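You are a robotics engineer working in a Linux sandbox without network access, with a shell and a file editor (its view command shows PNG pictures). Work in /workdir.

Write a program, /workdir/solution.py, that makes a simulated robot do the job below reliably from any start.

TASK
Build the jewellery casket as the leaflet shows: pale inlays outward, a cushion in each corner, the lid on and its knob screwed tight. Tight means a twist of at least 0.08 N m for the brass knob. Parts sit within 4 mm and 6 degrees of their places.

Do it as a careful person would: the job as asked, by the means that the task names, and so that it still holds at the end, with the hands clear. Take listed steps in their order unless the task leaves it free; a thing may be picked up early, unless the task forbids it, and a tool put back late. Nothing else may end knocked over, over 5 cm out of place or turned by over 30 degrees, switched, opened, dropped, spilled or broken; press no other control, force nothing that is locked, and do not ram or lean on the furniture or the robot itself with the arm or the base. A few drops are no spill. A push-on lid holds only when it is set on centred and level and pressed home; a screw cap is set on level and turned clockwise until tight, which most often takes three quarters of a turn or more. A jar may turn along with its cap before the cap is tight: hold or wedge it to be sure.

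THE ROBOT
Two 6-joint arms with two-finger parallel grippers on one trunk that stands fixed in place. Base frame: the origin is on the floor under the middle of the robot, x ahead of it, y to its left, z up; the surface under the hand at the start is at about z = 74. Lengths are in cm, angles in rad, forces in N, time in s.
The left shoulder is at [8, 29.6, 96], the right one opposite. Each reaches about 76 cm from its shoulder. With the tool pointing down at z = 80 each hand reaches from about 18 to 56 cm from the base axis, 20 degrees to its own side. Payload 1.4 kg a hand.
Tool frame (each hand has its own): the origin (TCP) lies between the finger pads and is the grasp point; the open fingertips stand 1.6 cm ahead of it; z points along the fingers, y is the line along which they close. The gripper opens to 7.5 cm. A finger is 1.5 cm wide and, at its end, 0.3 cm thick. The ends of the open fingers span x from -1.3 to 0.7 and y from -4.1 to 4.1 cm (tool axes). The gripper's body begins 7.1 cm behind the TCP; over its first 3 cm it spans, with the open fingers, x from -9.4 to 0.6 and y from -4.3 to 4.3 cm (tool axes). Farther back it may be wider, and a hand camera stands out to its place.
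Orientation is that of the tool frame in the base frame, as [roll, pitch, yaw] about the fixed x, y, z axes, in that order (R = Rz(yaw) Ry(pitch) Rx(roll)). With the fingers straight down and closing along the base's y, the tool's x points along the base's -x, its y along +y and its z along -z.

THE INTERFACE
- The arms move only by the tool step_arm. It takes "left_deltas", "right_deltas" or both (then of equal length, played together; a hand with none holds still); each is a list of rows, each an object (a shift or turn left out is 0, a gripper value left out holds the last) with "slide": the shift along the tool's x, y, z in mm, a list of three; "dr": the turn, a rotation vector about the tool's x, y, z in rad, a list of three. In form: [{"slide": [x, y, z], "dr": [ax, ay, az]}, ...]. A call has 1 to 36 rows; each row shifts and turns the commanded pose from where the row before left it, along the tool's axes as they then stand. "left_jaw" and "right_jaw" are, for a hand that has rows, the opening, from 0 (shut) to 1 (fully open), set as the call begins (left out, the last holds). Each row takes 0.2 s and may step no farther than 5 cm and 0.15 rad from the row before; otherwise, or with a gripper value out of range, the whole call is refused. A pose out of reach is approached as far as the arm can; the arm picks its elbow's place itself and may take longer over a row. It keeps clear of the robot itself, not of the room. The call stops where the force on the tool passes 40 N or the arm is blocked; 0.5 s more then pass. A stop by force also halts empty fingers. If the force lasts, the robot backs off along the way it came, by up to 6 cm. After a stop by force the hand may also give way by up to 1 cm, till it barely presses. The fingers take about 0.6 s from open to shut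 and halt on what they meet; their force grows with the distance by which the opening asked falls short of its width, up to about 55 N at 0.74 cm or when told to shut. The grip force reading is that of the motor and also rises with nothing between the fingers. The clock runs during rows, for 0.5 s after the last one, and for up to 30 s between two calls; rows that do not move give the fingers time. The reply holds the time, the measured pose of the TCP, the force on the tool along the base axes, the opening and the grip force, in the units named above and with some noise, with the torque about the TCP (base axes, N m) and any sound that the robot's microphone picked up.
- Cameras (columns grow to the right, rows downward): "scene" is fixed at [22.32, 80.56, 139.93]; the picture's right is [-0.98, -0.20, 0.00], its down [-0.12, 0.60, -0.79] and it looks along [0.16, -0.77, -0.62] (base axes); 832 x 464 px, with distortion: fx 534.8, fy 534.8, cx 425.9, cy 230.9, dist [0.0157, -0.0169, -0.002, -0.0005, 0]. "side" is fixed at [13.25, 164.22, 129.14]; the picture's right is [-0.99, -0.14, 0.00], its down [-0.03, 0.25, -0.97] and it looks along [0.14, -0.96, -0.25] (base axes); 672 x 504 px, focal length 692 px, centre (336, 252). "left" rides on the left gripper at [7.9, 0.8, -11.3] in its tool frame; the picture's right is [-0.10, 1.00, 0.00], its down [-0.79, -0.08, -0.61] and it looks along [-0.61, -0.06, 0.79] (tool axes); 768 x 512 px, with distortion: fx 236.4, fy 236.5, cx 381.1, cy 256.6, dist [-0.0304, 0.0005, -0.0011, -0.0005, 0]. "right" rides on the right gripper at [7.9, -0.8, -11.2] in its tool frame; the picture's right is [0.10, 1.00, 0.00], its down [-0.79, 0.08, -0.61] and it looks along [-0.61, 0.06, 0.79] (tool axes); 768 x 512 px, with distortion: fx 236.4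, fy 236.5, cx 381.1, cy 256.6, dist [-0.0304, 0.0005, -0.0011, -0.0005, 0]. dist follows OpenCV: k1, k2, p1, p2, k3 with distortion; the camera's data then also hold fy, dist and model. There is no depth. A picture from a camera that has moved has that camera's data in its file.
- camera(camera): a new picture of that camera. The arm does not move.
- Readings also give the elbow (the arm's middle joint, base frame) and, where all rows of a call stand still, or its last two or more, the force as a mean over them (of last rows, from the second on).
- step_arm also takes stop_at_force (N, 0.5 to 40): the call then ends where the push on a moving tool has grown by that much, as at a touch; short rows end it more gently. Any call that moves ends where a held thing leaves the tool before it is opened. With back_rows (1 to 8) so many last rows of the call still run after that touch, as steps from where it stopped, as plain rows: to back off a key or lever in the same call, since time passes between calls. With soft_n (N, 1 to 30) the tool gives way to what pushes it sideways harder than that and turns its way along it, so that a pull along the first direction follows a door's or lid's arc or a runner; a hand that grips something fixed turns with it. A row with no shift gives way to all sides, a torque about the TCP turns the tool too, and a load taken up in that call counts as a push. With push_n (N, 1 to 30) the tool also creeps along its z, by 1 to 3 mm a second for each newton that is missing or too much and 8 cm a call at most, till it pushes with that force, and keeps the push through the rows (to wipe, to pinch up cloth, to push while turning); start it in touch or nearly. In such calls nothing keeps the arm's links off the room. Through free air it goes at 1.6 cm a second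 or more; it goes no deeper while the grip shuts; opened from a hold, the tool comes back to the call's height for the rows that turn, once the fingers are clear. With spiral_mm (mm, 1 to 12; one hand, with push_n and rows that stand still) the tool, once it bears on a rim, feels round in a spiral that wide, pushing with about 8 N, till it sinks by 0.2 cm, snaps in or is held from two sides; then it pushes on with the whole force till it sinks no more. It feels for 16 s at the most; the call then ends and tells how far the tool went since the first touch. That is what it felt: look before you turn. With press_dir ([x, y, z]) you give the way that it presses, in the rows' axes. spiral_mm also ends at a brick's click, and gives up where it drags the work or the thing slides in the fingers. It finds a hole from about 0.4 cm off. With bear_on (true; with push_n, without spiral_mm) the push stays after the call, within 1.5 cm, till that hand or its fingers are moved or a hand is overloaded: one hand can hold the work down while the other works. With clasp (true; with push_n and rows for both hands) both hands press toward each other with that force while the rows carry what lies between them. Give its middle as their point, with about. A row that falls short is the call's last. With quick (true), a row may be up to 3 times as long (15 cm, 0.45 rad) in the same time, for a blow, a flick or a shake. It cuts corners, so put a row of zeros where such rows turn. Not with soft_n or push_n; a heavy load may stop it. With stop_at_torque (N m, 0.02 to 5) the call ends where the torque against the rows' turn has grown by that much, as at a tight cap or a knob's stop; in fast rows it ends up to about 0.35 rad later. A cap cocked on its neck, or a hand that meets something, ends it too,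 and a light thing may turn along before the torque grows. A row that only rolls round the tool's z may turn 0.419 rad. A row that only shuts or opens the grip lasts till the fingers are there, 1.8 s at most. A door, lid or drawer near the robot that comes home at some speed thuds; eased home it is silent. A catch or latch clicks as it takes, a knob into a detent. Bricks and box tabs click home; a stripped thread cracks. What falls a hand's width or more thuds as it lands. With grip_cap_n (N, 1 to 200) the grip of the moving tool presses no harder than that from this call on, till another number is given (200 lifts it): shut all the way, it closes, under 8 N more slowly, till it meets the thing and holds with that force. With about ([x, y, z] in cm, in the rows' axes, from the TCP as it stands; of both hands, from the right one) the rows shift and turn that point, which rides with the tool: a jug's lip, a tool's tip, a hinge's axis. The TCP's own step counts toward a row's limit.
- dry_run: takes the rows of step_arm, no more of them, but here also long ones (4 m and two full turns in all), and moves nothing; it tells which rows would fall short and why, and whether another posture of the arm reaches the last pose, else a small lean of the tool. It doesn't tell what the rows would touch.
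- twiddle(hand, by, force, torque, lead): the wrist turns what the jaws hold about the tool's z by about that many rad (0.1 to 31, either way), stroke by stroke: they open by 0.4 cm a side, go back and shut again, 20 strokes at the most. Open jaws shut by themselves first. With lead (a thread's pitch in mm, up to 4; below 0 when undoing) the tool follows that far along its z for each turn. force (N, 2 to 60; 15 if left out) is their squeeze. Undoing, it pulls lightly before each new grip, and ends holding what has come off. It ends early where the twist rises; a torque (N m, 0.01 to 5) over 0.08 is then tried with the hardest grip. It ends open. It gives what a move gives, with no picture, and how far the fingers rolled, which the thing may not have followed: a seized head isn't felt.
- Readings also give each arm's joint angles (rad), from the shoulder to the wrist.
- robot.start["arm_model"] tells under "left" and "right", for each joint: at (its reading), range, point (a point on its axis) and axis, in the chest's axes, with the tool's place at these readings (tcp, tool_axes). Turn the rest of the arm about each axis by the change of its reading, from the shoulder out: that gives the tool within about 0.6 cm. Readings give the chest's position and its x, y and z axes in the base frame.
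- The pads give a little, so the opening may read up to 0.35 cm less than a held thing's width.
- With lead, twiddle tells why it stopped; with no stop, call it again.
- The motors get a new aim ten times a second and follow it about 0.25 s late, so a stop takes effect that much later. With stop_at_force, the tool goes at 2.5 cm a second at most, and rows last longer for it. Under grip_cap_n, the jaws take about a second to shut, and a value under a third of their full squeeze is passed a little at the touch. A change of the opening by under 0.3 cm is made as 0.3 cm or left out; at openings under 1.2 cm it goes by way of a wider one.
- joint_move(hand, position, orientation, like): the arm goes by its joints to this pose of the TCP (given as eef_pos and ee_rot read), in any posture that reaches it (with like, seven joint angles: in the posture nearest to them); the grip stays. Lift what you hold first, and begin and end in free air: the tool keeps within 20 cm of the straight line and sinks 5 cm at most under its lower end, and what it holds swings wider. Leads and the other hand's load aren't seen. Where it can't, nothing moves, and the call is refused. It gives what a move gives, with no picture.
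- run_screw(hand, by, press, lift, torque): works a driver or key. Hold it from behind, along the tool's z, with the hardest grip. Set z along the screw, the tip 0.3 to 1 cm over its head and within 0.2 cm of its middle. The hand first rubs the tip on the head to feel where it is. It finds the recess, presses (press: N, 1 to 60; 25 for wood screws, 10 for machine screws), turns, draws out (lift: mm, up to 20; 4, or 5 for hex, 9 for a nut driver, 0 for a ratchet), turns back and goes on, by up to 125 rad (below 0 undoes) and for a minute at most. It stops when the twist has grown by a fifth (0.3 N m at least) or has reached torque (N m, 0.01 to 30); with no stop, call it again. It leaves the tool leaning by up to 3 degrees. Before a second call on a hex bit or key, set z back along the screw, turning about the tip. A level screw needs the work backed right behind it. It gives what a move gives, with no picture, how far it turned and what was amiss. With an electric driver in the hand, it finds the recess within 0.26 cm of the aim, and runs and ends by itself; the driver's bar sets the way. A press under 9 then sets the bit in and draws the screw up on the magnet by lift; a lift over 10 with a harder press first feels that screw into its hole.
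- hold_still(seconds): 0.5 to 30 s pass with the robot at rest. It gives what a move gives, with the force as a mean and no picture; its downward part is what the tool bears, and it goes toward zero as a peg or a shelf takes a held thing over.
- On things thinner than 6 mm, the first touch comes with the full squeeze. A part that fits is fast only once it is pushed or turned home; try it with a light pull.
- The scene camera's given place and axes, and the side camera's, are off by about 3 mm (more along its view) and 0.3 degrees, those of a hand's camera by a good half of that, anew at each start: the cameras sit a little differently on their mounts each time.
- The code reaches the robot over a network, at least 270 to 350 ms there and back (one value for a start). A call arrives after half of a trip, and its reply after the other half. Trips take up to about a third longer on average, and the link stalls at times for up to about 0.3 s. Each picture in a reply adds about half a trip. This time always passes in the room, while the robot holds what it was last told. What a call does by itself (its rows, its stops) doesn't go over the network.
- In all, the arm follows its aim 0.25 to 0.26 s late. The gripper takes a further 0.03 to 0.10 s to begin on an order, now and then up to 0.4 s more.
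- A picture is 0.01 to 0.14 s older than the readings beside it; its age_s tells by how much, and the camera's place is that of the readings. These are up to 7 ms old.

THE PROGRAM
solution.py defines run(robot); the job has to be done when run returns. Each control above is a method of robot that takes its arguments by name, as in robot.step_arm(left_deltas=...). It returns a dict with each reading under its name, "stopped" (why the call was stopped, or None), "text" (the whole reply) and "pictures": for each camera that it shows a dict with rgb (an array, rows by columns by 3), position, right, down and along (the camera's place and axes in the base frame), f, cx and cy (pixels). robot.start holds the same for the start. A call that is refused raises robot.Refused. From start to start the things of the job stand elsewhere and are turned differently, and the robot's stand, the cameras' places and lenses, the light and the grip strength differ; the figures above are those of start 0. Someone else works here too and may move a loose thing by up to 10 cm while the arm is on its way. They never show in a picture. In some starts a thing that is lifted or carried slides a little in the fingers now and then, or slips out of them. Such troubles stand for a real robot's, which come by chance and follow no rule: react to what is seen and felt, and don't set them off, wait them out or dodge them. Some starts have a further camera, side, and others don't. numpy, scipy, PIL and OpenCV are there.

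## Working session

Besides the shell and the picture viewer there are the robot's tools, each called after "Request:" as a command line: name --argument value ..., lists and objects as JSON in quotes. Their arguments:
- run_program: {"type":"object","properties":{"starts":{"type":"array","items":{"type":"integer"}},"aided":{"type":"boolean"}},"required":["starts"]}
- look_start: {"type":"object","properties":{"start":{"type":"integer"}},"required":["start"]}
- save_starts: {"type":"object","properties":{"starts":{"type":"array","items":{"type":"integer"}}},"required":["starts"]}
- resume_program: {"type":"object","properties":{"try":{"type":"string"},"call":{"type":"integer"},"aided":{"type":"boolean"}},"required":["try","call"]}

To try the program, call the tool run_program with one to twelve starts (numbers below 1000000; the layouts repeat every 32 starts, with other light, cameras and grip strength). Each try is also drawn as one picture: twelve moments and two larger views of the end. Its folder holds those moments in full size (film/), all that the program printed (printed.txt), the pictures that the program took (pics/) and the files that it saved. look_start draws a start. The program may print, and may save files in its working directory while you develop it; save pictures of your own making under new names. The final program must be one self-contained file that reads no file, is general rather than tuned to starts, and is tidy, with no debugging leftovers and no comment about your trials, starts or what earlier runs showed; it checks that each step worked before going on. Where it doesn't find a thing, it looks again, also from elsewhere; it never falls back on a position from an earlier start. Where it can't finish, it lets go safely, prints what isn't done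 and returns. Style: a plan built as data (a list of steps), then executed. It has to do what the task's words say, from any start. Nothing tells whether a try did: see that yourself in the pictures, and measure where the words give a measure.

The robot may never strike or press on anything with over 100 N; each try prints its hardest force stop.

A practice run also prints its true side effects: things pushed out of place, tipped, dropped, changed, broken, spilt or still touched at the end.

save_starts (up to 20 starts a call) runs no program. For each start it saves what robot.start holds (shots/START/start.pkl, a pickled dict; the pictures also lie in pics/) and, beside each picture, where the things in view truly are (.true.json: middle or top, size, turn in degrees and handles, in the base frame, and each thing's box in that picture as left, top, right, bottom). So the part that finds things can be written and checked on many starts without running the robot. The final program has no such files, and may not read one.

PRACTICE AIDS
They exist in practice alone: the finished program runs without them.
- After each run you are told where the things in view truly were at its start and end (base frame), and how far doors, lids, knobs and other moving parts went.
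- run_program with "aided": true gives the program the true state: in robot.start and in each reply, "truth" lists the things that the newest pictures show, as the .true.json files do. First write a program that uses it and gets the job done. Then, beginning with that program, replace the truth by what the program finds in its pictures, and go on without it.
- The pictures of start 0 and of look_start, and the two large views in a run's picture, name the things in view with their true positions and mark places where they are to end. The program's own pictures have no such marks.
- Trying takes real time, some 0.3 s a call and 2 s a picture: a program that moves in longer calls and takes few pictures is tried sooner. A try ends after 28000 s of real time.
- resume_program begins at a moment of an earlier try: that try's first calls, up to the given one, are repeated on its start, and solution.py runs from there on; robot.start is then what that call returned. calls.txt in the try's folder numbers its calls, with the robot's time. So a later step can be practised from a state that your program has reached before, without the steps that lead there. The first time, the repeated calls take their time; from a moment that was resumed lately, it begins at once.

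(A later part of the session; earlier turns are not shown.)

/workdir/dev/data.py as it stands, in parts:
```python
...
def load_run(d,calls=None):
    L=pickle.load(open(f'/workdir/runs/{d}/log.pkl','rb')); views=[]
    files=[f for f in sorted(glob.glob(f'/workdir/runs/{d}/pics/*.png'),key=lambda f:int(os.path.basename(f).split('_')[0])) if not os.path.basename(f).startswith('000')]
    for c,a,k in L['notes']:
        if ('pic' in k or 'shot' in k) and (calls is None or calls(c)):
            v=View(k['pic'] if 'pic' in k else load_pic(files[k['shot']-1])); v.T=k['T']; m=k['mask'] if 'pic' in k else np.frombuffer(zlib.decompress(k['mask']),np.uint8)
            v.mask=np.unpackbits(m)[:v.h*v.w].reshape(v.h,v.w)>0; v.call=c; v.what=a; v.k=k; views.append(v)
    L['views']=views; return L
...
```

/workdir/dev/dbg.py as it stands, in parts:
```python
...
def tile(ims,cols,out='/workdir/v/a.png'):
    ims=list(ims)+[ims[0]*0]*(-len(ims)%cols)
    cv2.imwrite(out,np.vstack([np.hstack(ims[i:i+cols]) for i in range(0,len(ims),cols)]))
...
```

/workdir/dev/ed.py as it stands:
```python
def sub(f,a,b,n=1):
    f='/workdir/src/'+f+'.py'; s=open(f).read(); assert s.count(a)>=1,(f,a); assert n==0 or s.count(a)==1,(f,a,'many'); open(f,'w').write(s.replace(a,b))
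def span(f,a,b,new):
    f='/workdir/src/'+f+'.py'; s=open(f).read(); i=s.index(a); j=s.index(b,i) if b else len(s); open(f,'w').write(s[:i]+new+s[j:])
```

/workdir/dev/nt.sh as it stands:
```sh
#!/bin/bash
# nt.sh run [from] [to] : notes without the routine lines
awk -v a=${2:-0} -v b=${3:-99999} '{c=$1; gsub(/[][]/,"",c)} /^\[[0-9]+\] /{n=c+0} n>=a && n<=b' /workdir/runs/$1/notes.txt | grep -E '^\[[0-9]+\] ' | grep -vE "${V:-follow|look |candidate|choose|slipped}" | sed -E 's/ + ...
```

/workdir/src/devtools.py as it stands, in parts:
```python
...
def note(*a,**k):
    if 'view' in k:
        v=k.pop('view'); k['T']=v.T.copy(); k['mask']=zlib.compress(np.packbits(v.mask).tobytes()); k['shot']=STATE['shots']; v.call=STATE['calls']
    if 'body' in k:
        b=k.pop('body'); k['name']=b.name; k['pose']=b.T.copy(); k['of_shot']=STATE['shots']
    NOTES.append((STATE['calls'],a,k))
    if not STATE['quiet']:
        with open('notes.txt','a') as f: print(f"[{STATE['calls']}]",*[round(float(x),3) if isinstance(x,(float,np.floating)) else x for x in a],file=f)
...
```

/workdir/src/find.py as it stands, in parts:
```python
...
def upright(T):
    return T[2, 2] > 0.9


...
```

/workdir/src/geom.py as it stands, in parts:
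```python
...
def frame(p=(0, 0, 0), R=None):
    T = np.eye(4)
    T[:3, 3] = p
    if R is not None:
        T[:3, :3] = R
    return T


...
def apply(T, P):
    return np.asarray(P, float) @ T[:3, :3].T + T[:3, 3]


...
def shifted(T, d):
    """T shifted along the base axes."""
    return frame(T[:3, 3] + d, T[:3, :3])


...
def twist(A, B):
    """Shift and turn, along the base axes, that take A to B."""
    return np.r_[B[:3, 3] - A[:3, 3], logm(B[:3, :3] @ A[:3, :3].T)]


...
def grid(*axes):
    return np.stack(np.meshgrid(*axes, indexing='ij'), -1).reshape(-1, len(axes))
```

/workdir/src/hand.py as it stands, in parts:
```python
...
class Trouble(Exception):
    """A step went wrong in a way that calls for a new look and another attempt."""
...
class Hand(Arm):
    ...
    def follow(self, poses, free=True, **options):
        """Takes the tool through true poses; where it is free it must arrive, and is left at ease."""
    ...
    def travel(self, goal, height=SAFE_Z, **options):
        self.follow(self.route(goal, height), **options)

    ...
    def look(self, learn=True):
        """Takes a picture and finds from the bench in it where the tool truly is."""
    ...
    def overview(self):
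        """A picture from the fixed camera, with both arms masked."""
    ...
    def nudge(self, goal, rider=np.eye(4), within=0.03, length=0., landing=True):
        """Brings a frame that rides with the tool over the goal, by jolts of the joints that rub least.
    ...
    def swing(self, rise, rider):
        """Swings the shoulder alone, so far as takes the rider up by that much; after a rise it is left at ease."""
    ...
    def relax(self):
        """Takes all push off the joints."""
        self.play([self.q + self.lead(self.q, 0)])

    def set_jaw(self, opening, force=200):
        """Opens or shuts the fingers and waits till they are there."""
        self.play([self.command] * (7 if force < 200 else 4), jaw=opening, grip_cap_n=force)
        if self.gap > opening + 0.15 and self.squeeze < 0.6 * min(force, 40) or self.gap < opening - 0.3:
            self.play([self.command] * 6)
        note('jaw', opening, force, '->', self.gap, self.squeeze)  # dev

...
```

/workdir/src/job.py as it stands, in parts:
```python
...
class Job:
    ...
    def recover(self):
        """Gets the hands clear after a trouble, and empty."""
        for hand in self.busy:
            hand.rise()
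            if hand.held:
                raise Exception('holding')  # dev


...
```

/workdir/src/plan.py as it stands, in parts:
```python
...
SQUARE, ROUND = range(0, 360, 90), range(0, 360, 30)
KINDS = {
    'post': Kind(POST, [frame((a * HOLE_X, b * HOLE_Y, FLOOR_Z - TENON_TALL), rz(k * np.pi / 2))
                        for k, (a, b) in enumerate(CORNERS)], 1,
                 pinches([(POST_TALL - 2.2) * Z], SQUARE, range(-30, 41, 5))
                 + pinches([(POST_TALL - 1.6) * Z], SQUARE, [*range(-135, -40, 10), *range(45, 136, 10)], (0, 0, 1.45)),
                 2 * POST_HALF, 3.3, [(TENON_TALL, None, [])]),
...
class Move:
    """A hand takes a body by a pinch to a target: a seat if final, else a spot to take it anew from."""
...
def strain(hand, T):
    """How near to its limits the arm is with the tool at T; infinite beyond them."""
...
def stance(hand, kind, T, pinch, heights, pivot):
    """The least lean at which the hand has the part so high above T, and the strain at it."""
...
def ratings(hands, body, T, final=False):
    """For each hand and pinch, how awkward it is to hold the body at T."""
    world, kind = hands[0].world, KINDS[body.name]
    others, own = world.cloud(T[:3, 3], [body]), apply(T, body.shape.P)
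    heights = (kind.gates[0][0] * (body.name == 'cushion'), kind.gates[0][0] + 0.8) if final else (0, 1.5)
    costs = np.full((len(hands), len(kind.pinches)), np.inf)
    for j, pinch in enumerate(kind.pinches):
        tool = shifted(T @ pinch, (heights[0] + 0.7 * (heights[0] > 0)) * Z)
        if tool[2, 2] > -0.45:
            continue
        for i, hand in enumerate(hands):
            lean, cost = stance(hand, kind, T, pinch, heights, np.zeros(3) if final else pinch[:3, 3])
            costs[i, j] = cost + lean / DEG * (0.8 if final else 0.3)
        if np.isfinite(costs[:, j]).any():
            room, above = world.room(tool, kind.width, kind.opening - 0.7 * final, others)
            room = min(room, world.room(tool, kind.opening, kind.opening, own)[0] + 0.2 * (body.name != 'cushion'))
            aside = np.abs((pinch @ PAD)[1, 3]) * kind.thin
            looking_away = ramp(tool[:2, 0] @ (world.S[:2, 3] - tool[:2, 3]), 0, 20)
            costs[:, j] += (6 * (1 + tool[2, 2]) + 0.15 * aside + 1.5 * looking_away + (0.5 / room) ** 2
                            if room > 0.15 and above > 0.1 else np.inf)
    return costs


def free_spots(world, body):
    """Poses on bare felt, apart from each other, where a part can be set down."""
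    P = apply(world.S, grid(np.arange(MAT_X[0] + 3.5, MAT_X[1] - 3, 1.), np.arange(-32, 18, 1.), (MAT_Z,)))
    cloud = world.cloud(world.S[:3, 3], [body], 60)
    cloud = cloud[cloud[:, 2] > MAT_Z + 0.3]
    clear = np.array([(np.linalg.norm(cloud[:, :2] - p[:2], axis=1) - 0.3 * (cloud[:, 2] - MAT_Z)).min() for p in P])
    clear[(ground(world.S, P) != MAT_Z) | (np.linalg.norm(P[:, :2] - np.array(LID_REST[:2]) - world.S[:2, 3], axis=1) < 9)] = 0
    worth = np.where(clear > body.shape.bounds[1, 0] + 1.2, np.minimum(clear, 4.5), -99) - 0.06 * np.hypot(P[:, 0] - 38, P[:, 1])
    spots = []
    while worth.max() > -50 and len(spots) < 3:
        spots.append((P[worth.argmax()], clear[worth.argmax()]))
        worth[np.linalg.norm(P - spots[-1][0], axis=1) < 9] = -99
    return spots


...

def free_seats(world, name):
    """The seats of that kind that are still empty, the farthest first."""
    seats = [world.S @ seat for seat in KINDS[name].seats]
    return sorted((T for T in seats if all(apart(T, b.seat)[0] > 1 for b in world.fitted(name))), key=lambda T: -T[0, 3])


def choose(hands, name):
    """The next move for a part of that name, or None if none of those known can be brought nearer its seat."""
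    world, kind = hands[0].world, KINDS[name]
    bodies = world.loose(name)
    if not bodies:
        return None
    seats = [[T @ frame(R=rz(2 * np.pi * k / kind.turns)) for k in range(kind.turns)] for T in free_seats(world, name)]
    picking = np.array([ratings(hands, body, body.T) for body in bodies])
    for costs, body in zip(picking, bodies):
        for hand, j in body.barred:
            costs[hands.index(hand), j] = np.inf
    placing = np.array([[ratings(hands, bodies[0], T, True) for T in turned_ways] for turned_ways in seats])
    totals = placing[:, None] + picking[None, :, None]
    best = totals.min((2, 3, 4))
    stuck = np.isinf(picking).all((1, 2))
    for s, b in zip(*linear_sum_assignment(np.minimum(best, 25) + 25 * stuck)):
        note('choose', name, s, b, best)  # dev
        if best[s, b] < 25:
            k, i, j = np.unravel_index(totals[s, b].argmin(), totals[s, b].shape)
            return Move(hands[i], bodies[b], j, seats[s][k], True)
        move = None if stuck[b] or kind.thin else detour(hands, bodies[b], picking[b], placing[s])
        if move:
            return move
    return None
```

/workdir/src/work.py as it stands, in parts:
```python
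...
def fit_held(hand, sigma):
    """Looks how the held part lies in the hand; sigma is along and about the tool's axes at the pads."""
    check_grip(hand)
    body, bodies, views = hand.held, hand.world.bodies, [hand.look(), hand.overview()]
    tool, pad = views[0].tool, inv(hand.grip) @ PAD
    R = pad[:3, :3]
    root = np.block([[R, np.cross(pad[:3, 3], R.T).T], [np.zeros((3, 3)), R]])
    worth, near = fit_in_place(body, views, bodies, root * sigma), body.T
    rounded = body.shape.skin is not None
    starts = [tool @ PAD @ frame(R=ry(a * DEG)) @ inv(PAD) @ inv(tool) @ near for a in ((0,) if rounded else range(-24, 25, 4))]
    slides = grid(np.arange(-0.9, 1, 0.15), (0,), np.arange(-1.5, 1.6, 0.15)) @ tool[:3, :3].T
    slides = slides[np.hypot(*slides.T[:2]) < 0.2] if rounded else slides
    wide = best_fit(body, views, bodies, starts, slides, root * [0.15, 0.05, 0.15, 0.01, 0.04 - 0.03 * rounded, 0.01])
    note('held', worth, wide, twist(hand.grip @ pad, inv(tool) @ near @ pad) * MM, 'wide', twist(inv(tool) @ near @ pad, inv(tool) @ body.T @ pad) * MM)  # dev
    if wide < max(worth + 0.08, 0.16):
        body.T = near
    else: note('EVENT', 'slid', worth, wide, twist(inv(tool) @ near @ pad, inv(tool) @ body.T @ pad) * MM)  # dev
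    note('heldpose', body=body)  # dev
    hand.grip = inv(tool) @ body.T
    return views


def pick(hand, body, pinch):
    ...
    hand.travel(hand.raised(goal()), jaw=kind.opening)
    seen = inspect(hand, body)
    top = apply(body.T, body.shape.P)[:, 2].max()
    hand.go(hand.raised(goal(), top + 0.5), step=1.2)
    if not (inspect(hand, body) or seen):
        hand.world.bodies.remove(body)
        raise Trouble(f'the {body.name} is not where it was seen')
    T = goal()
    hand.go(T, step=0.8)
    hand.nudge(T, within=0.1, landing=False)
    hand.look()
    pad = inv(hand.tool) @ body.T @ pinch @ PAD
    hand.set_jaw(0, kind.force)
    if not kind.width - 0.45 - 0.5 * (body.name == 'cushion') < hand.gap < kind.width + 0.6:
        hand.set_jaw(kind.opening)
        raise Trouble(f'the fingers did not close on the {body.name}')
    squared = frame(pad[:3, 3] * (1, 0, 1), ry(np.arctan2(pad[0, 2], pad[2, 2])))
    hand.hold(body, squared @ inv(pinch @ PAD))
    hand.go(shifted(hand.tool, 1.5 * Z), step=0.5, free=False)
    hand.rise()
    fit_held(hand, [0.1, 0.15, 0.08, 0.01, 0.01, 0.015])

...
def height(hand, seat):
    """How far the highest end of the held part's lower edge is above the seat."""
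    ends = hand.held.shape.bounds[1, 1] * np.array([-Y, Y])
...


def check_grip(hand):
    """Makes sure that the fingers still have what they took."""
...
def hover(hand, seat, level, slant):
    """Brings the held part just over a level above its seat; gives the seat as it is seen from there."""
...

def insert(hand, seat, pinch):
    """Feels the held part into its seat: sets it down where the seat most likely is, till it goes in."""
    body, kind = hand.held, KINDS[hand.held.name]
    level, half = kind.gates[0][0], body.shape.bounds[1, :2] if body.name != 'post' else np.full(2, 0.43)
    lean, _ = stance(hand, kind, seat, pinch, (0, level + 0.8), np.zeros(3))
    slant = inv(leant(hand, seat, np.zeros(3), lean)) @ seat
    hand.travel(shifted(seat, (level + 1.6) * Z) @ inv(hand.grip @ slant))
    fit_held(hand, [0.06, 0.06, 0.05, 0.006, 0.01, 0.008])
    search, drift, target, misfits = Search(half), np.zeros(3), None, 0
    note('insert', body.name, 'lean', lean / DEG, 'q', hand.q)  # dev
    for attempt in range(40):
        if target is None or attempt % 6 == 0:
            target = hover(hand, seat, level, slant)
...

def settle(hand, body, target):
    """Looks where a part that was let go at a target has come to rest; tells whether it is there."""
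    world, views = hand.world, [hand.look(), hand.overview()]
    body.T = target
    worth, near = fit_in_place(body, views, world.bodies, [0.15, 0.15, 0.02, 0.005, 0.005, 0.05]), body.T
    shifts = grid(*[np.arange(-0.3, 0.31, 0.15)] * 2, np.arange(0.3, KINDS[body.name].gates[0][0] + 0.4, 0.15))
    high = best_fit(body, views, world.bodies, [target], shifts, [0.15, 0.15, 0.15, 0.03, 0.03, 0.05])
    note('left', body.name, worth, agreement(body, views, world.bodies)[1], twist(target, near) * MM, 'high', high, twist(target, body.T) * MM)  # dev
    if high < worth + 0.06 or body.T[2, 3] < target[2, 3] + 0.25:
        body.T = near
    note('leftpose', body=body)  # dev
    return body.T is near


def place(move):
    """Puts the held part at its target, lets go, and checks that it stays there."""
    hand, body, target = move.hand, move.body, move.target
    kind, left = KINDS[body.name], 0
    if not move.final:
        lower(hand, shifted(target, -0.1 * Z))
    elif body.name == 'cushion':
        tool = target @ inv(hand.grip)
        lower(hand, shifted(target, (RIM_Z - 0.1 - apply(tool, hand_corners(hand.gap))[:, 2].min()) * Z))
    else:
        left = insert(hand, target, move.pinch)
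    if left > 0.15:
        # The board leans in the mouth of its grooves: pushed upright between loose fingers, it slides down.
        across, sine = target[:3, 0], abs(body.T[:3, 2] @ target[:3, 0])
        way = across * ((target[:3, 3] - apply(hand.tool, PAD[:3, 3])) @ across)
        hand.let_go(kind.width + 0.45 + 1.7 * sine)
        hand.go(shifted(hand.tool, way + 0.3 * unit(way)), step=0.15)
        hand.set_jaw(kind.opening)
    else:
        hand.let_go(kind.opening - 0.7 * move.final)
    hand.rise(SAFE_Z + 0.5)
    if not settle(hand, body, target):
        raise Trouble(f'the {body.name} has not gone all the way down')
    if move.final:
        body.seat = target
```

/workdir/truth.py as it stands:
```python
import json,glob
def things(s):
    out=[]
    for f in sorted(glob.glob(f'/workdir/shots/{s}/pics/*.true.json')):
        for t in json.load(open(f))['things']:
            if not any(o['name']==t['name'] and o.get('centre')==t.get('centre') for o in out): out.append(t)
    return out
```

Request:
run_program --starts '[1024,1048]'

```text
start 1024: the program ran to its end; ended at 633 s after 393 calls; force stops 0; side effects: none; picture: runs/023_start1024/film.png
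truly, at the start (base frame, cm): corner post middle [40.5, 25.8, 78.2], turned 7.0 degrees; corner post middle [26.6, 26.7, 78.2], turned -94.0 degrees; corner post middle [22.3, 26.8, 77.1], turned -10.0 degrees; corner post middle [23.7, -16.6, 77.1], turned -48.0 degrees; long side panel middle [53.4, 34.5, 77.6], turned -90.0 degrees; long side panel middle [49.1, 34.5, 77.6], turned -90.0 degrees; short end panel middle [44.8, 34.5, 77.6], turned -90.0 degrees; short end panel middle [40.5, 34.5, 77.6], turned -90.0 degrees; long divider middle [36.2, 34.5, 76.8], turned -90.0 degrees; cross divider middle [31.9, 34.5, 76.8], turned -90.0 degrees; cross divider middle [27.6, 34.5, 76.8], turned -90.0 degrees; red velvet cushion middle [37.4, -18.9, 76.5], turned 177.0 degrees; red velvet cushion middle [28.7, -28.7, 76.0], turned 53.0 degrees; red velvet cushion middle [25.0, -7.8, 76.5], turned 69.0 degrees; red velvet cushion middle [23.4, 8.8, 76.2], turned 131.0 degrees; casket lid middle [48.7, -15.0, 77.5], turned -90.0 degrees
truly, at the end (base frame, cm): corner post middle [40.5, 25.8, 78.2], turned 7.0 degrees; corner post middle [26.6, 26.7, 78.2], turned -94.0 degrees; corner post middle [22.3, 26.8, 77.1], turned -10.0 degrees; corner post middle [23.7, -16.6, 77.1], turned -48.0 degrees; long side panel middle [53.4, 34.5, 77.6], turned -90.0 degrees; long side panel middle [49.1, 34.5, 77.6], turned -90.0 degrees; short end panel middle [44.8, 34.5, 77.6], turned -90.0 degrees; short end panel middle [40.5, 34.5, 77.6], turned -90.0 degrees; long divider middle [36.2, 34.5, 76.8], turned -90.0 degrees; cross divider middle [31.9, 34.5, 76.8], turned -90.0 degrees; cross divider middle [27.6, 34.5, 76.8], turned -90.0 degrees; red velvet cushion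 middle [37.4, -18.9, 76.5], turned 177.0 degrees; red velvet cushion middle [28.7, -28.8, 76.0], turned 53.0 degrees; red velvet cushion middle [25.0, -7.8, 76.5], turned 69.0 degrees; red velvet cushion middle [23.3, 8.8, 76.1], turned 132.0 degrees; casket lid middle [49.5, -14.9, 77.5], turned -104.0 degrees

start 1048: the program ran to its end; ended at 539 s after 339 calls; force stops 0; side effects: none; picture: runs/023_start1048/film.png
truly, at the start (base frame, cm): corner post middle [24.7, -0.4, 78.2], turned -163.0 degrees; corner post middle [18.0, -0.1, 77.1], turned -57.0 degrees; corner post middle [25.9, -12.9, 78.2], turned 175.0 degrees; corner post middle [28.8, 24.4, 78.2], turned -178.0 degrees; long side panel middle [48.4, 34.5, 77.6], turned -90.0 degrees; long side panel middle [44.1, 34.5, 77.6], turned -90.0 degrees; short end panel middle [39.8, 34.5, 77.6], turned -90.0 degrees; short end panel middle [35.5, 34.5, 77.6], turned -90.0 degrees; long divider middle [31.2, 34.5, 76.8], turned -90.0 degrees; cross divider middle [26.9, 34.5, 76.8], turned -90.0 degrees; cross divider middle [22.6, 34.5, 76.8], turned -90.0 degrees; red velvet cushion middle [21.0, -26.3, 76.5], turned 148.0 degrees; red velvet cushion middle [28.9, -29.4, 75.4], turned -115.0 degrees; red velvet cushion middle [19.6, 5.0, 76.5], turned 91.0 degrees; red velvet cushion middle [18.5, -6.3, 76.2], turned -155.0 degrees; casket lid middle [43.7, -15.0, 77.5], turned -90.0 degrees
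truly, at the end (base frame, cm): corner post middle [24.7, -0.4, 78.2], turned -163.0 degrees; corner post middle [18.0, -0.1, 77.1], turned -57.0 degrees; corner post middle [25.9, -12.9, 78.2], turned 175.0 degrees; corner post middle [28.8, 24.4, 78.2], turned -178.0 degrees; long side panel middle [48.4, 34.5, 77.6], turned -90.0 degrees; long side panel middle [44.1, 34.5, 77.6], turned -90.0 degrees; short end panel middle [39.8, 34.5, 77.6], turned -90.0 degrees; short end panel middle [35.5, 34.5, 77.6], turned -90.0 degrees; long divider middle [31.2, 34.5, 76.8], turned -90.0 degrees; cross divider middle [26.9, 34.5, 76.8], turned -90.0 degrees; cross divider middle [22.6, 34.5, 76.8], turned -90.0 degrees; red velvet cushion middle [21.0, -26.3, 76.5], turned 148.0 degrees; red velvet cushion middle [28.9, -29.4, 75.4], turned -115.0 degrees; red velvet cushion middle [19.6, 5.0, 76.5], turned 91.0 degrees; red velvet cushion middle [18.4, -6.3, 76.2], turned -156.0 degrees; casket lid middle [42.8, -11.6, 77.5], turned 106.0 degrees
```

```bash
cd /workdir; for s in 1024 1048; do W=200 dev/nt.sh 023_start$s 30 | grep -v 'heldpose\|scene\|jaw\|inspect\|open\|nudged\|leftpose' | sed 's/np.float64//g' | head -24; done; cd dev; python - <<'E'
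from data import *
out=[]
for run in('023_start1024','023_start1048'):
    L=load_run(run); cs=[c for c,a,k in L['notes'] if a[0] in('landed','open')]
    for c in [cs[i] for i in(0,1,3,-1)]:
        v=min([v for v in L['views'] if v.w<800],key=lambda v:abs(v.call-c)); im=v.rgb[150:290,305:445]
        im=cv2.resize((255*(im/255)**.7).astype(np.uint8)[...,::-1],(300,300),interpolation=cv2.INTER_CUBIC); cv2.putText(im,str(v.call),(3,14),0,.5,(255,255,255)); out.append(im)
tile(out,4)
E
```

```text
[51] held 0.107 0.104 [-0.05 -0.11 -0. -0.01 -0. 0.] wide [-0.59 0.07 0.93 -0.01 -0.04 0.]
[55] held 0.048 0.065 [-0.01 -0.02 -0.03 -0. -0. 0.] wide [0.28 -0.02 1. -0. -0. -0.]
[59] held -0.001 0.041 [0.03 0.03 0.05 0. -0.01 -0.] wide [-1.15 -0.01 0.1 0. 0.01 -0.]
[59] aim lid [0.01 -0.03] 0.0
[62] CHECKPOINT over
[64] landed [0.08 0.25 4.47 -0.51 0.76 0.09] [-8.4 -1.7 3.8]
[65] range [-120, -105, -90, -75, -60, -45, -30, -15, 0, 15, 30, 45, 60, 75, 90]
[75] stroke 0 [2.38, 2.38, 2.38, 2.38, 2.38] [21, 0.15, 23, 0.15, 24, 0.14, 20, 0.15] [1.09 -0.02 -0.17 0.15 -0.68 0.16]
[99] stroke 1 [2.34, 2.34, 2.34, 2.34, 2.34, 2.34, 2.34, 2.34, 2.34] [16, 0.1, 19, 0.12, 15, 0.13, 18, 0.12, 18, 0.12, 20, 0.14, 21, 0.13, 23, 0.15] [1.18 -0.3 1.47 0.09 -1.85 0.15]
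[123] stroke 2 [2.38, 2.38, 2.38, 2.38, 2.38, 2.38, 2.38, 2.38, 2.38] [17, 0.12, 17, 0.09, 18, 0.09, 19, 0.11, 20, 0.14, 21, 0.13, 17, 0.14, 19, 0.16] [2.95 0.54 -1.08 0.32 -1.09 0.23]
[147] stroke 3 [2.38, 2.38, 2.34, 2.34, 2.34, 2.34, 2.34, 2.34, 2.34] [18, 0.12, 15, 0.1, 14, 0.1, 16, 0.13, 19, 0.15, 20, 0.11, 20, 0.15, 20, 0.17] [2.04 1.32 0.01 0.42 -0.7 0.36]
[171] stroke 4 [2.34, 2.34, 2.34, 2.34, 2.34, 2.34, 2.34, 2.34, 2.34] [14, 0.1, 16, 0.11, 23, 0.13, 18, 0.14, 19, 0.11, 18, 0.14, 20, 0.11, 18, 0.12] [1.24 2.1 -0.13 0.61 -0.3 0.37]
[195] stroke 5 [2.3, 2.3, 2.3, 2.3, 2.3, 2.3, 2.3, 2.3, 2.3] [19, 0.11, 18, 0.15, 13, 0.13, 16, 0.11, 15, 0.08, 18, 0.15, 18, 0.16, 15, 0.14] [1.65 2.52 0.5 0.72 -0.8 0.24]
[219] stroke 6 [2.34, 2.34, 2.34, 2.34, 2.34, 2.34, 2.34, 2.34, 2.34] [18, 0.09, 15, 0.11, 13, 0.12, 18, 0.18, 15, 0.14, 13, 0.13, 16, 0.14, 15, 0.12] [1.45 2.46 0.07 1.02 -0.42 0.17]
[243] stroke 7 [2.34, 2.34, 2.34, 2.34, 2.34, 2.34, 2.34, 2.34, 2.34] [19, 0.13, 18, 0.13, 17, 0.15, 12, 0.13, 15, 0.12, 15, 0.11, 13, 0.14, 17, 0.13] [1.36 2.78 -1.05 0.95 -0.36 0.35]
[267] stroke 8 [2.34, 2.34, 2.34, 2.34, 2.34, 2.34, 2.34, 2.34, 2.34] [11, 0.08, 10, 0.11, 15, 0.11, 13, 0.12, 15, 0.13, 16, 0.13, 18, 0.13, 15, 0.1] [1.17 2.46 -0.66 1.05 -0.3 0.17]
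[291] stroke 9 [2.34, 2.34, 2.34, 2.34, 2.34, 2.34, 2.34, 2.34, 2.34] [12, 0.11, 10, 0.1, 15, 0.12, 13, 0.1, 13, 0.12, 12, 0.13, 15, 0.12, 16, 0.11] [1.07 2.45 -0.57 1.08 -0.33 0.23]
[315] stroke 10 [2.3, 2.3, 2.3, 2.3, 2.3, 2.3, 2.3, 2.3, 2.3] [16, 0.1, 15, 0.14, 11, 0.13, 15, 0.11, 17, 0.12, 13, 0.12, 14, 0.14, 13, 0.14] [2.05 1.57 -0.63 0.99 -0.79 -0.06]
[339] stroke 11 [2.3, 2.3, 2.3, 2.3, 2.3, 2.3, 2.3, 2.3, 2.3] [11, 0.12, 14, 0.13, 8, 0.16, 15, 0.13, 16, 0.12, 15, 0.12, 14, 0.15, 10, 0.12] [2.74 2.01 -0.28 0.82 -1.27 -0.16]
[363] stroke 12 [2.26, 2.26, 2.26, 2.26, 2.26, 2.26, 2.26, 2.26, 2.26] [13, 0.11, 13, 0.09, 9, 0.09, 17, 0.15, 15, 0.12, 16, 0.17, 16, 0.12, 12, 0.12] [4.31 2.39 0.51 1.2 -1.5 -0.09]
[387] stroke 13 [2.26, 2.26, 2.26, 2.26, 2.26, 2.26, 2.26, 2.26, 2.26] [13, 0.09, 8, 0.11, 10, 0.11, 12, 0.14, 13, 0.13, 15, 0.12, 13, 0.12, 14, 0.14] [4.85 3.19 0.74 1.29 -1.33 0.05]
[51] held 0.053 0.076 [-0.07 0.5 -0.04 -0.01 -0. 0.] wide [-0.87 0.07 0.42 -0.01 0.01 0.]
[55] held 0.102 0.138 [0.03 -0. 0. -0. -0. 0.] wide [1.52 0.03 -0.1 0. -0. -0.]
[59] held 0.023 0.122 [-0.01 0.03 -0.01 -0. -0. 0.] wide [1.58 -0.01 3.34 -0. 0.01 0.]
[59] aim lid [0.03 0.02] 0.0
[59] CHECKPOINT over
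[61] landed [1.68 0.33 5.85 -0.17 0.91 -0.33] [-3.5 -1.8 5.4]
[62] range [-120, -105, -90, -75, -60, -45, -30, -15, 0, 15, 30, 45]
[72] stroke 0 [2.38, 2.38, 2.38, 2.38, 2.38] [16, 0.11, 20, 0.04, 14, 0.07, 18, 0.09] [1.27 -1.39 -0.82 0.01 0.01 0.02]
[92] stroke 1 [2.38, 2.38, 2.38, 2.38, 2.38, 2.38, 2.38] [14, 0.08, 18, 0.09, 19, 0.08, 18, 0.09, 17, 0.06, 18, 0.09] [0.78 -0.38 -2.22 0.17 0.02 -0.19]
[112] stroke 2 [2.38, 2.38, 2.38, 2.38, 2.38, 2.38, 2.38] [15, 0.06, 19, 0.09, 16, 0.08, 17, 0.07, 19, 0.07, 18, 0.07] [1.43 -0.6 -1.06 0.21 -0.44 0.04]
[132] stroke 3 [2.38, 2.38, 2.38, 2.38, 2.38, 2.38, 2.38] [18, 0.08, 16, 0.09, 14, 0.08, 20, 0.07, 17, 0.04, 19, 0.07] [1.57 -0.99 -2.32 0.35 -0.41 0.07]
[152] stroke 4 [2.38, 2.38, 2.38, 2.38, 2.38, 2.38, 2.38] [21, 0.08, 15, 0.09, 20, 0.09, 18, 0.06, 22, 0.09, 15, 0.08] [1.15 0.08 -1.92 0.2 -0.25 -0.07]
[172] stroke 5 [2.35, 2.35, 2.35, 2.35, 2.35, 2.35, 2.35] [15, 0.11, 17, 0.07, 21, 0.06, 16, 0.08, 14, 0.08, 18, 0.08] [1.4 -0.4 -0.67 0.24 -0.25 0.06]
[192] stroke 6 [2.35, 2.35, 2.35, 2.35, 2.35, 2.35, 2.35] [19, 0.08, 15, 0.06, 15, 0.08, 18, 0.12, 19, 0.06, 16, 0.09] [1.52 0.21 -0.65 0.28 -0.26 0.]
[213] stroke 7 [2.38, 2.35, 2.35, 2.35, 2.35, 2.35, 2.35] [16, 0.07, 18, 0.07, 15, 0.11, 15, 0.09, 14, 0.05, 16, 0.11] [1.74 0.79 -0.32 0.33 -0.33 -0.]
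[233] stroke 8 [2.35, 2.35, 2.35, 2.35, 2.35, 2.35, 2.35] [20, 0.07, 12, 0.11, 15, 0.05, 13, 0.06, 15, 0.03, 16, 0.06] [3.2 1.99 -0.16 0.71 -0.85 0.1]
[253] stroke 9 [2.25, 2.25, 2.25, 2.25, 2.25, 2.25, 2.25] [15, 0.11, 18, 0.08, 14, 0.08, 18, 0.07, 14, 0.08, 13, 0.09] [1.63 1.42 0.07 0.46 -0.07 -0.08]
[273] stroke 10 [0.0, 0.0, 0.0, 0.0, 0.0, 0.0, 0.0] [19, 0.04, 15, 0.05, 18, 0.07, 17, 0.07, 15, 0.07, 12, 0.04] [-1.26 -2.09 1.32 -0.14 0.16 -0.31]
[293] stroke 11 [0.0, 0.0, 0.0, 0.0, 0.0, 0.0, 0.0] [12, 0.05, 16, 0.04, 12, 0.05, 15, 0.08, 15, 0.06, 12, 0.04] [2.62 0.73 0.66 0.3 -0.49 -0.23]
[313] stroke 12 [0.0, 0.0, 0.0, 0.0, 0.0, 0.0, 0.0] [17, 0.07, 14, 0.06, 10, 0.11, 16, 0.07, 12, 0.07, 14, 0.07] [3.14 0.6 0.58 0.4 -0.62 -0.11]
[333] stroke 13 [0.0, 0.0, 0.0, 0.0, 0.0, 0.0, 0.0] [12, 0.04, 13, 0.04, 17, 0.04, 18, 0.07, 11, 0.09, 12, 0.05] [2.52 0.34 0.79 0.31 -0.54 -0.24]
```

View /workdir/v/a.png

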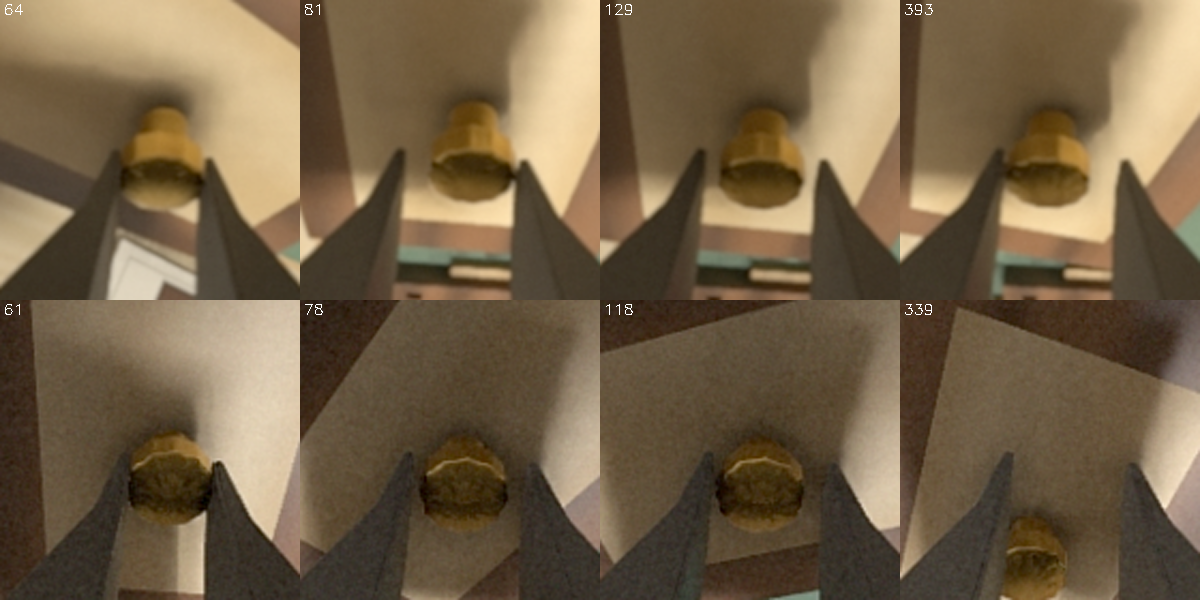

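```bash
cd /workdir/dev; python - <<'E'
from ed import *
span('plan',"def free_spots(","def free_seats(",'''def free_spots(world, body, rests, count=3):
    """Poses on bare felt, apart from each other, where a part can be set down in one of the given ways."""
    cell, cloud = 0.5, apply(inv(world.S), world.cloud(world.S[:3, 3], [body], 60))
    xs, ys = np.arange(MAT_X[0], MAT_X[1], cell), np.arange(-MAT_Y, MAT_Y, cell)
    free = np.pad(np.ones((len(xs) - 2, len(ys) - 2), np.uint8), 1)
    for x, y, z in cloud[cloud[:, 2] > MAT_Z + 0.3]:
        cv2.circle(free, (round((y - ys[0]) / cell), round((x - xs[0]) / cell)), round(0.25 * (z - MAT_Z) / cell), 0, -1)
    for b in (b for b in world.bodies if b is not body and b.name in ('lid', 'bench')):
        half = (7.2, 9.6) if b.name == 'bench' else b.shape.bounds[1, :2]
        corners = apply(inv(world.S) @ b.T, np.c_[np.array(CORNERS) * half, np.zeros(4)])
        cv2.fillConvexPoly(free, np.round((corners[:, 1::-1] - (ys[0], xs[0])) / cell).astype(np.int32), 0)
    clear = np.pad(cell * cv2.distanceTransform(free, cv2.DIST_L2, 5), 40)
    P, poses = apply(world.S, grid(xs, ys, (MAT_Z,))).reshape(len(xs), len(ys), 3), []
    for rest in rests:
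        cells = np.unique(np.round(apply(rest, body.shape.P)[:, :2] / cell).astype(int) + 40, axis=0)
        room = np.min([clear[i:i + len(xs), j:j + len(ys)] for i, j in cells], 0)
        worth = np.where(room > 1.1, np.minimum(room, 3.5), -99) - 0.06 * np.hypot(P[..., 0] - 38, P[..., 1])
        for _ in range(count):
            if worth.max() > -50:
                spot = P[np.unravel_index(worth.argmax(), worth.shape)]
                poses.append(frame(spot, world.S[:3, :3]) @ rest)
                worth[np.linalg.norm(P - spot, axis=2) < 9] = -99
    return poses


def standing_spots(world, body):
    turn = 360 // min(KINDS[body.name].turns, 4)
    return free_spots(world, body, [frame(R=rz(yaw * DEG)) for yaw in range(0, turn, 45)])


def detour(hands, body, picking, placing):
    """The first leg of the best way to a seat by way of one or two new holds, or None."""
    world, stages = hands[0].world, [standing_spots(hands[0].world, body)]
    if body.name == 'post' and not upright(body.T):
        stages.append(free_spots(world, body, [frame(POST_HALF * Z, rz(yaw * DEG) @ ry(np.pi / 2) @ rz(roll * DEG)) @ frame(-3.5 * Z)
                                               for yaw in range(0, 360, 45) for roll in SQUARE], 1))
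    goals = [(costs, 0) for costs in placing]
    for poses in filter(len, stages):
        stops = [ratings(hands, body, T) for T in poses]
        goals = [(costs, min((costs + goal).min() + rest for goal, rest in goals)) for costs in stops]
        totals = np.array([picking + costs + rest for costs, rest in goals])
        if np.isfinite(totals).any():
            k, i, j = np.unravel_index(totals.argmin(), totals.shape)
            return Move(hands[i], body, j, poses[k], False)
    return None


''')
sub('plan',"move = None if stuck[b] or kind.thin else detour(","move = None if stuck[b] else detour(")
sub('plan',"""            costs[i, j] = cost + lean""","""            if final and body.name == 'knob':
                cost += strain(hand, T @ frame(R=rz(-45 * DEG)) @ pinch)
            costs[i, j] = cost + lean""")
sub('work',"""    hand.nudge(T, within=0.1, landing=False)
""","""    hand.nudge(T, within=0.1, landing=False)
    if body.name == 'lid':
        hand.swing(T[2, 3] - hand.tool[2, 3] - 0.35, np.eye(4))
        hand.relax()
""")
sub('work',"hand.go(T, step=0.8)","hand.go(shifted(T, 0.2 * (body.name == 'lid') * Z), step=0.8)")
sub('work',"""    body, bodies, views = hand.held, hand.world.bodies, [hand.look(), hand.overview()]
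""","""    body, bodies, views = hand.held, hand.world.bodies, [hand.look(), hand.overview()]
    if body.name == 'knob':
        return views
""")
sub('work',"def settle(",'''def screw(hand, seat):
    """Sets the held knob on its stud and turns it clockwise, stroke by stroke, till the fingers slip round it."""
    kind, grip = KINDS['knob'], hand.grip
    level = kind.gates[0][0]
    hand.travel(shifted(seat, (level + 1.6) * Z) @ inv(grip))
    hand.look()
    target = hover(hand, seat, level, np.eye(4))
    hand.nudge(shifted(target, level * Z), grip)
    hand.swing(-height(hand, target) - 0.1, grip)
    hand.look(learn=False)
    note('landed', twist(target, hand.held.T) * MM, body=hand.held)  # dev

    def turned_by(angle, lift):
        return target @ frame(lift * Z, rz(angle * DEG)) @ inv(grip)

    free = [a for a in range(-60, 61, 15) if all(strain(hand, turned_by(b, 0.3)) < 4 for b in np.linspace(0, a, 5))]
    end, now = min(free, default=-15), 0
    start = end + 30 * max(1, (max(free, default=0) - end) // 30)
    tight = 0
    for stroke in range(24):
        hand.set_jaw(0, 10 + 5 * tight)
        check_grip(hand)
        log = [hand.gap]  # dev
        for angle in range(now - 15, end - 1, -15):
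            hand.follow([turned_by(a, 0.1) for a in range(angle + 12, angle - 1, -3)], free=False)
            log += [hand.gap, round((hand.command - hand.q)[5] * 1e3), hand.reply[hand.side + '_torque'][2], '|']  # dev
            if (hand.command - hand.q)[5] > 0.032:
                tight += 1
                break
        view = hand.look(learn=False)
        note('stroke', stroke, *log, twist(turned_by(angle, 0), view.tool) * MM, body=hand.held)  # dev
        if tight > 3:
            return
        hand.relax()
        hand.set_jaw(3.3)
        now = angle + 30 * max(1, (start - angle) // 30)
        hand.follow([turned_by(a, 0.25) for a in np.linspace(angle, now, 12)[1:]])
        hand.look()
    raise Trouble('the knob does not get tight')


def settle(''')
sub('work',"""    else:
        left = insert(""","""    elif body.name == 'knob':
        screw(hand, target)
    else:
        left = insert(""")
sub('job',"""            if hand.held:
                raise Exception('holding')  # dev
""","""            if hand.held:
                put_down(hand)
""")
open('../src/work.py','a').write('''

def put_down(hand):
    """Stands the held part on bare felt, wherever the hand does so most easily."""
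    body, world = hand.held, hand.world
    check_grip(hand)

    def awkwardness(T):
        tool = T @ inv(hand.grip)
        room, above = world.room(tool, hand.gap, KINDS[body.name].opening, world.cloud(T[:3, 3], [body]))
        return strain(hand, tool) + strain(hand, shifted(tool, 2 * Z)) + 30 * (room < 0.15 or above < 0.1)

    spots = free_spots(world, body, [frame(R=rz(yaw * DEG)) for yaw in range(0, 360, 45)])
    if not spots:
        raise Trouble(f'there is no room to set the {body.name} down')
    place(Move(hand, body, 0, min(spots, key=awkwardness), False))
''')
sub('work',"left = insert(hand, target, move.pinch)","left = insert(hand, target)")
sub('work',"def insert(hand, seat, pinch):","def insert(hand, seat):")
sub('work',"lean, _ = stance(hand, kind, seat, pinch, (0, level + 0.8), np.zeros(3))","lean, _ = stance(hand, kind, seat, inv(hand.grip), (0, level + 0.8), np.zeros(3))")
E
cd ..; cat > solution.py <<'E'
import sys; sys.path.insert(0,'/workdir/src'); from job import *
E
timeout 500 python t6.py 0 1 4 10 24 | cut -c1-400
```

```text
0 [45. 10.] | L5>5 L20>20 L10>10 L5>5 | L10>10 L0>0 | L10>10 L0>0 | L0>0 | L10>10 L10>10 | L0>0 R20>20 L15>20 R27>10 | R25>25 | L20>20 18
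1 [ 55. -10.] | R40>40 R25>25 R15>15 R5>5 | L30~16>30* R10>10~12 L40~4>40 | L40>40~22 R30~14>30 | R30~6>30 | R20>20 L40>40 | R30>30 R20>20 R9>20 R10>10 | R20>20 | R20>20 22
4 [60.  5.] | L40>40 L55>55 L15>15 R25>25 | L10~26>10* L40>40~20 L30~18>30~2 | L40>40 L30~8>30 | L40>40~10 | L40>40 L40>40 | L40>40 L40>40 R40>40 FAIL | FAIL | L40>40 16
10 [ 60. -10.] | R55>55 R35>35 L30>30 R10>10 | L40~28>40* L40~16>40* R40>40~18 R30>30 | L30~6>30* R40>40 R30~26>30~4 | R30~20>30~10 | R40>40 R40>40 | R40>40 R30>30 R19>30 R32>20 | R30>30 | R30>30 28
24 [40. 10.] | R15>15 L0>0 L0>0 FAIL | L10>10 L0>0 | L10>10 L0>0 | L0>0 | L10>10 FAIL | R10>10 L10>10 R0>0 FAIL | R20>20 | L0>0 19
```

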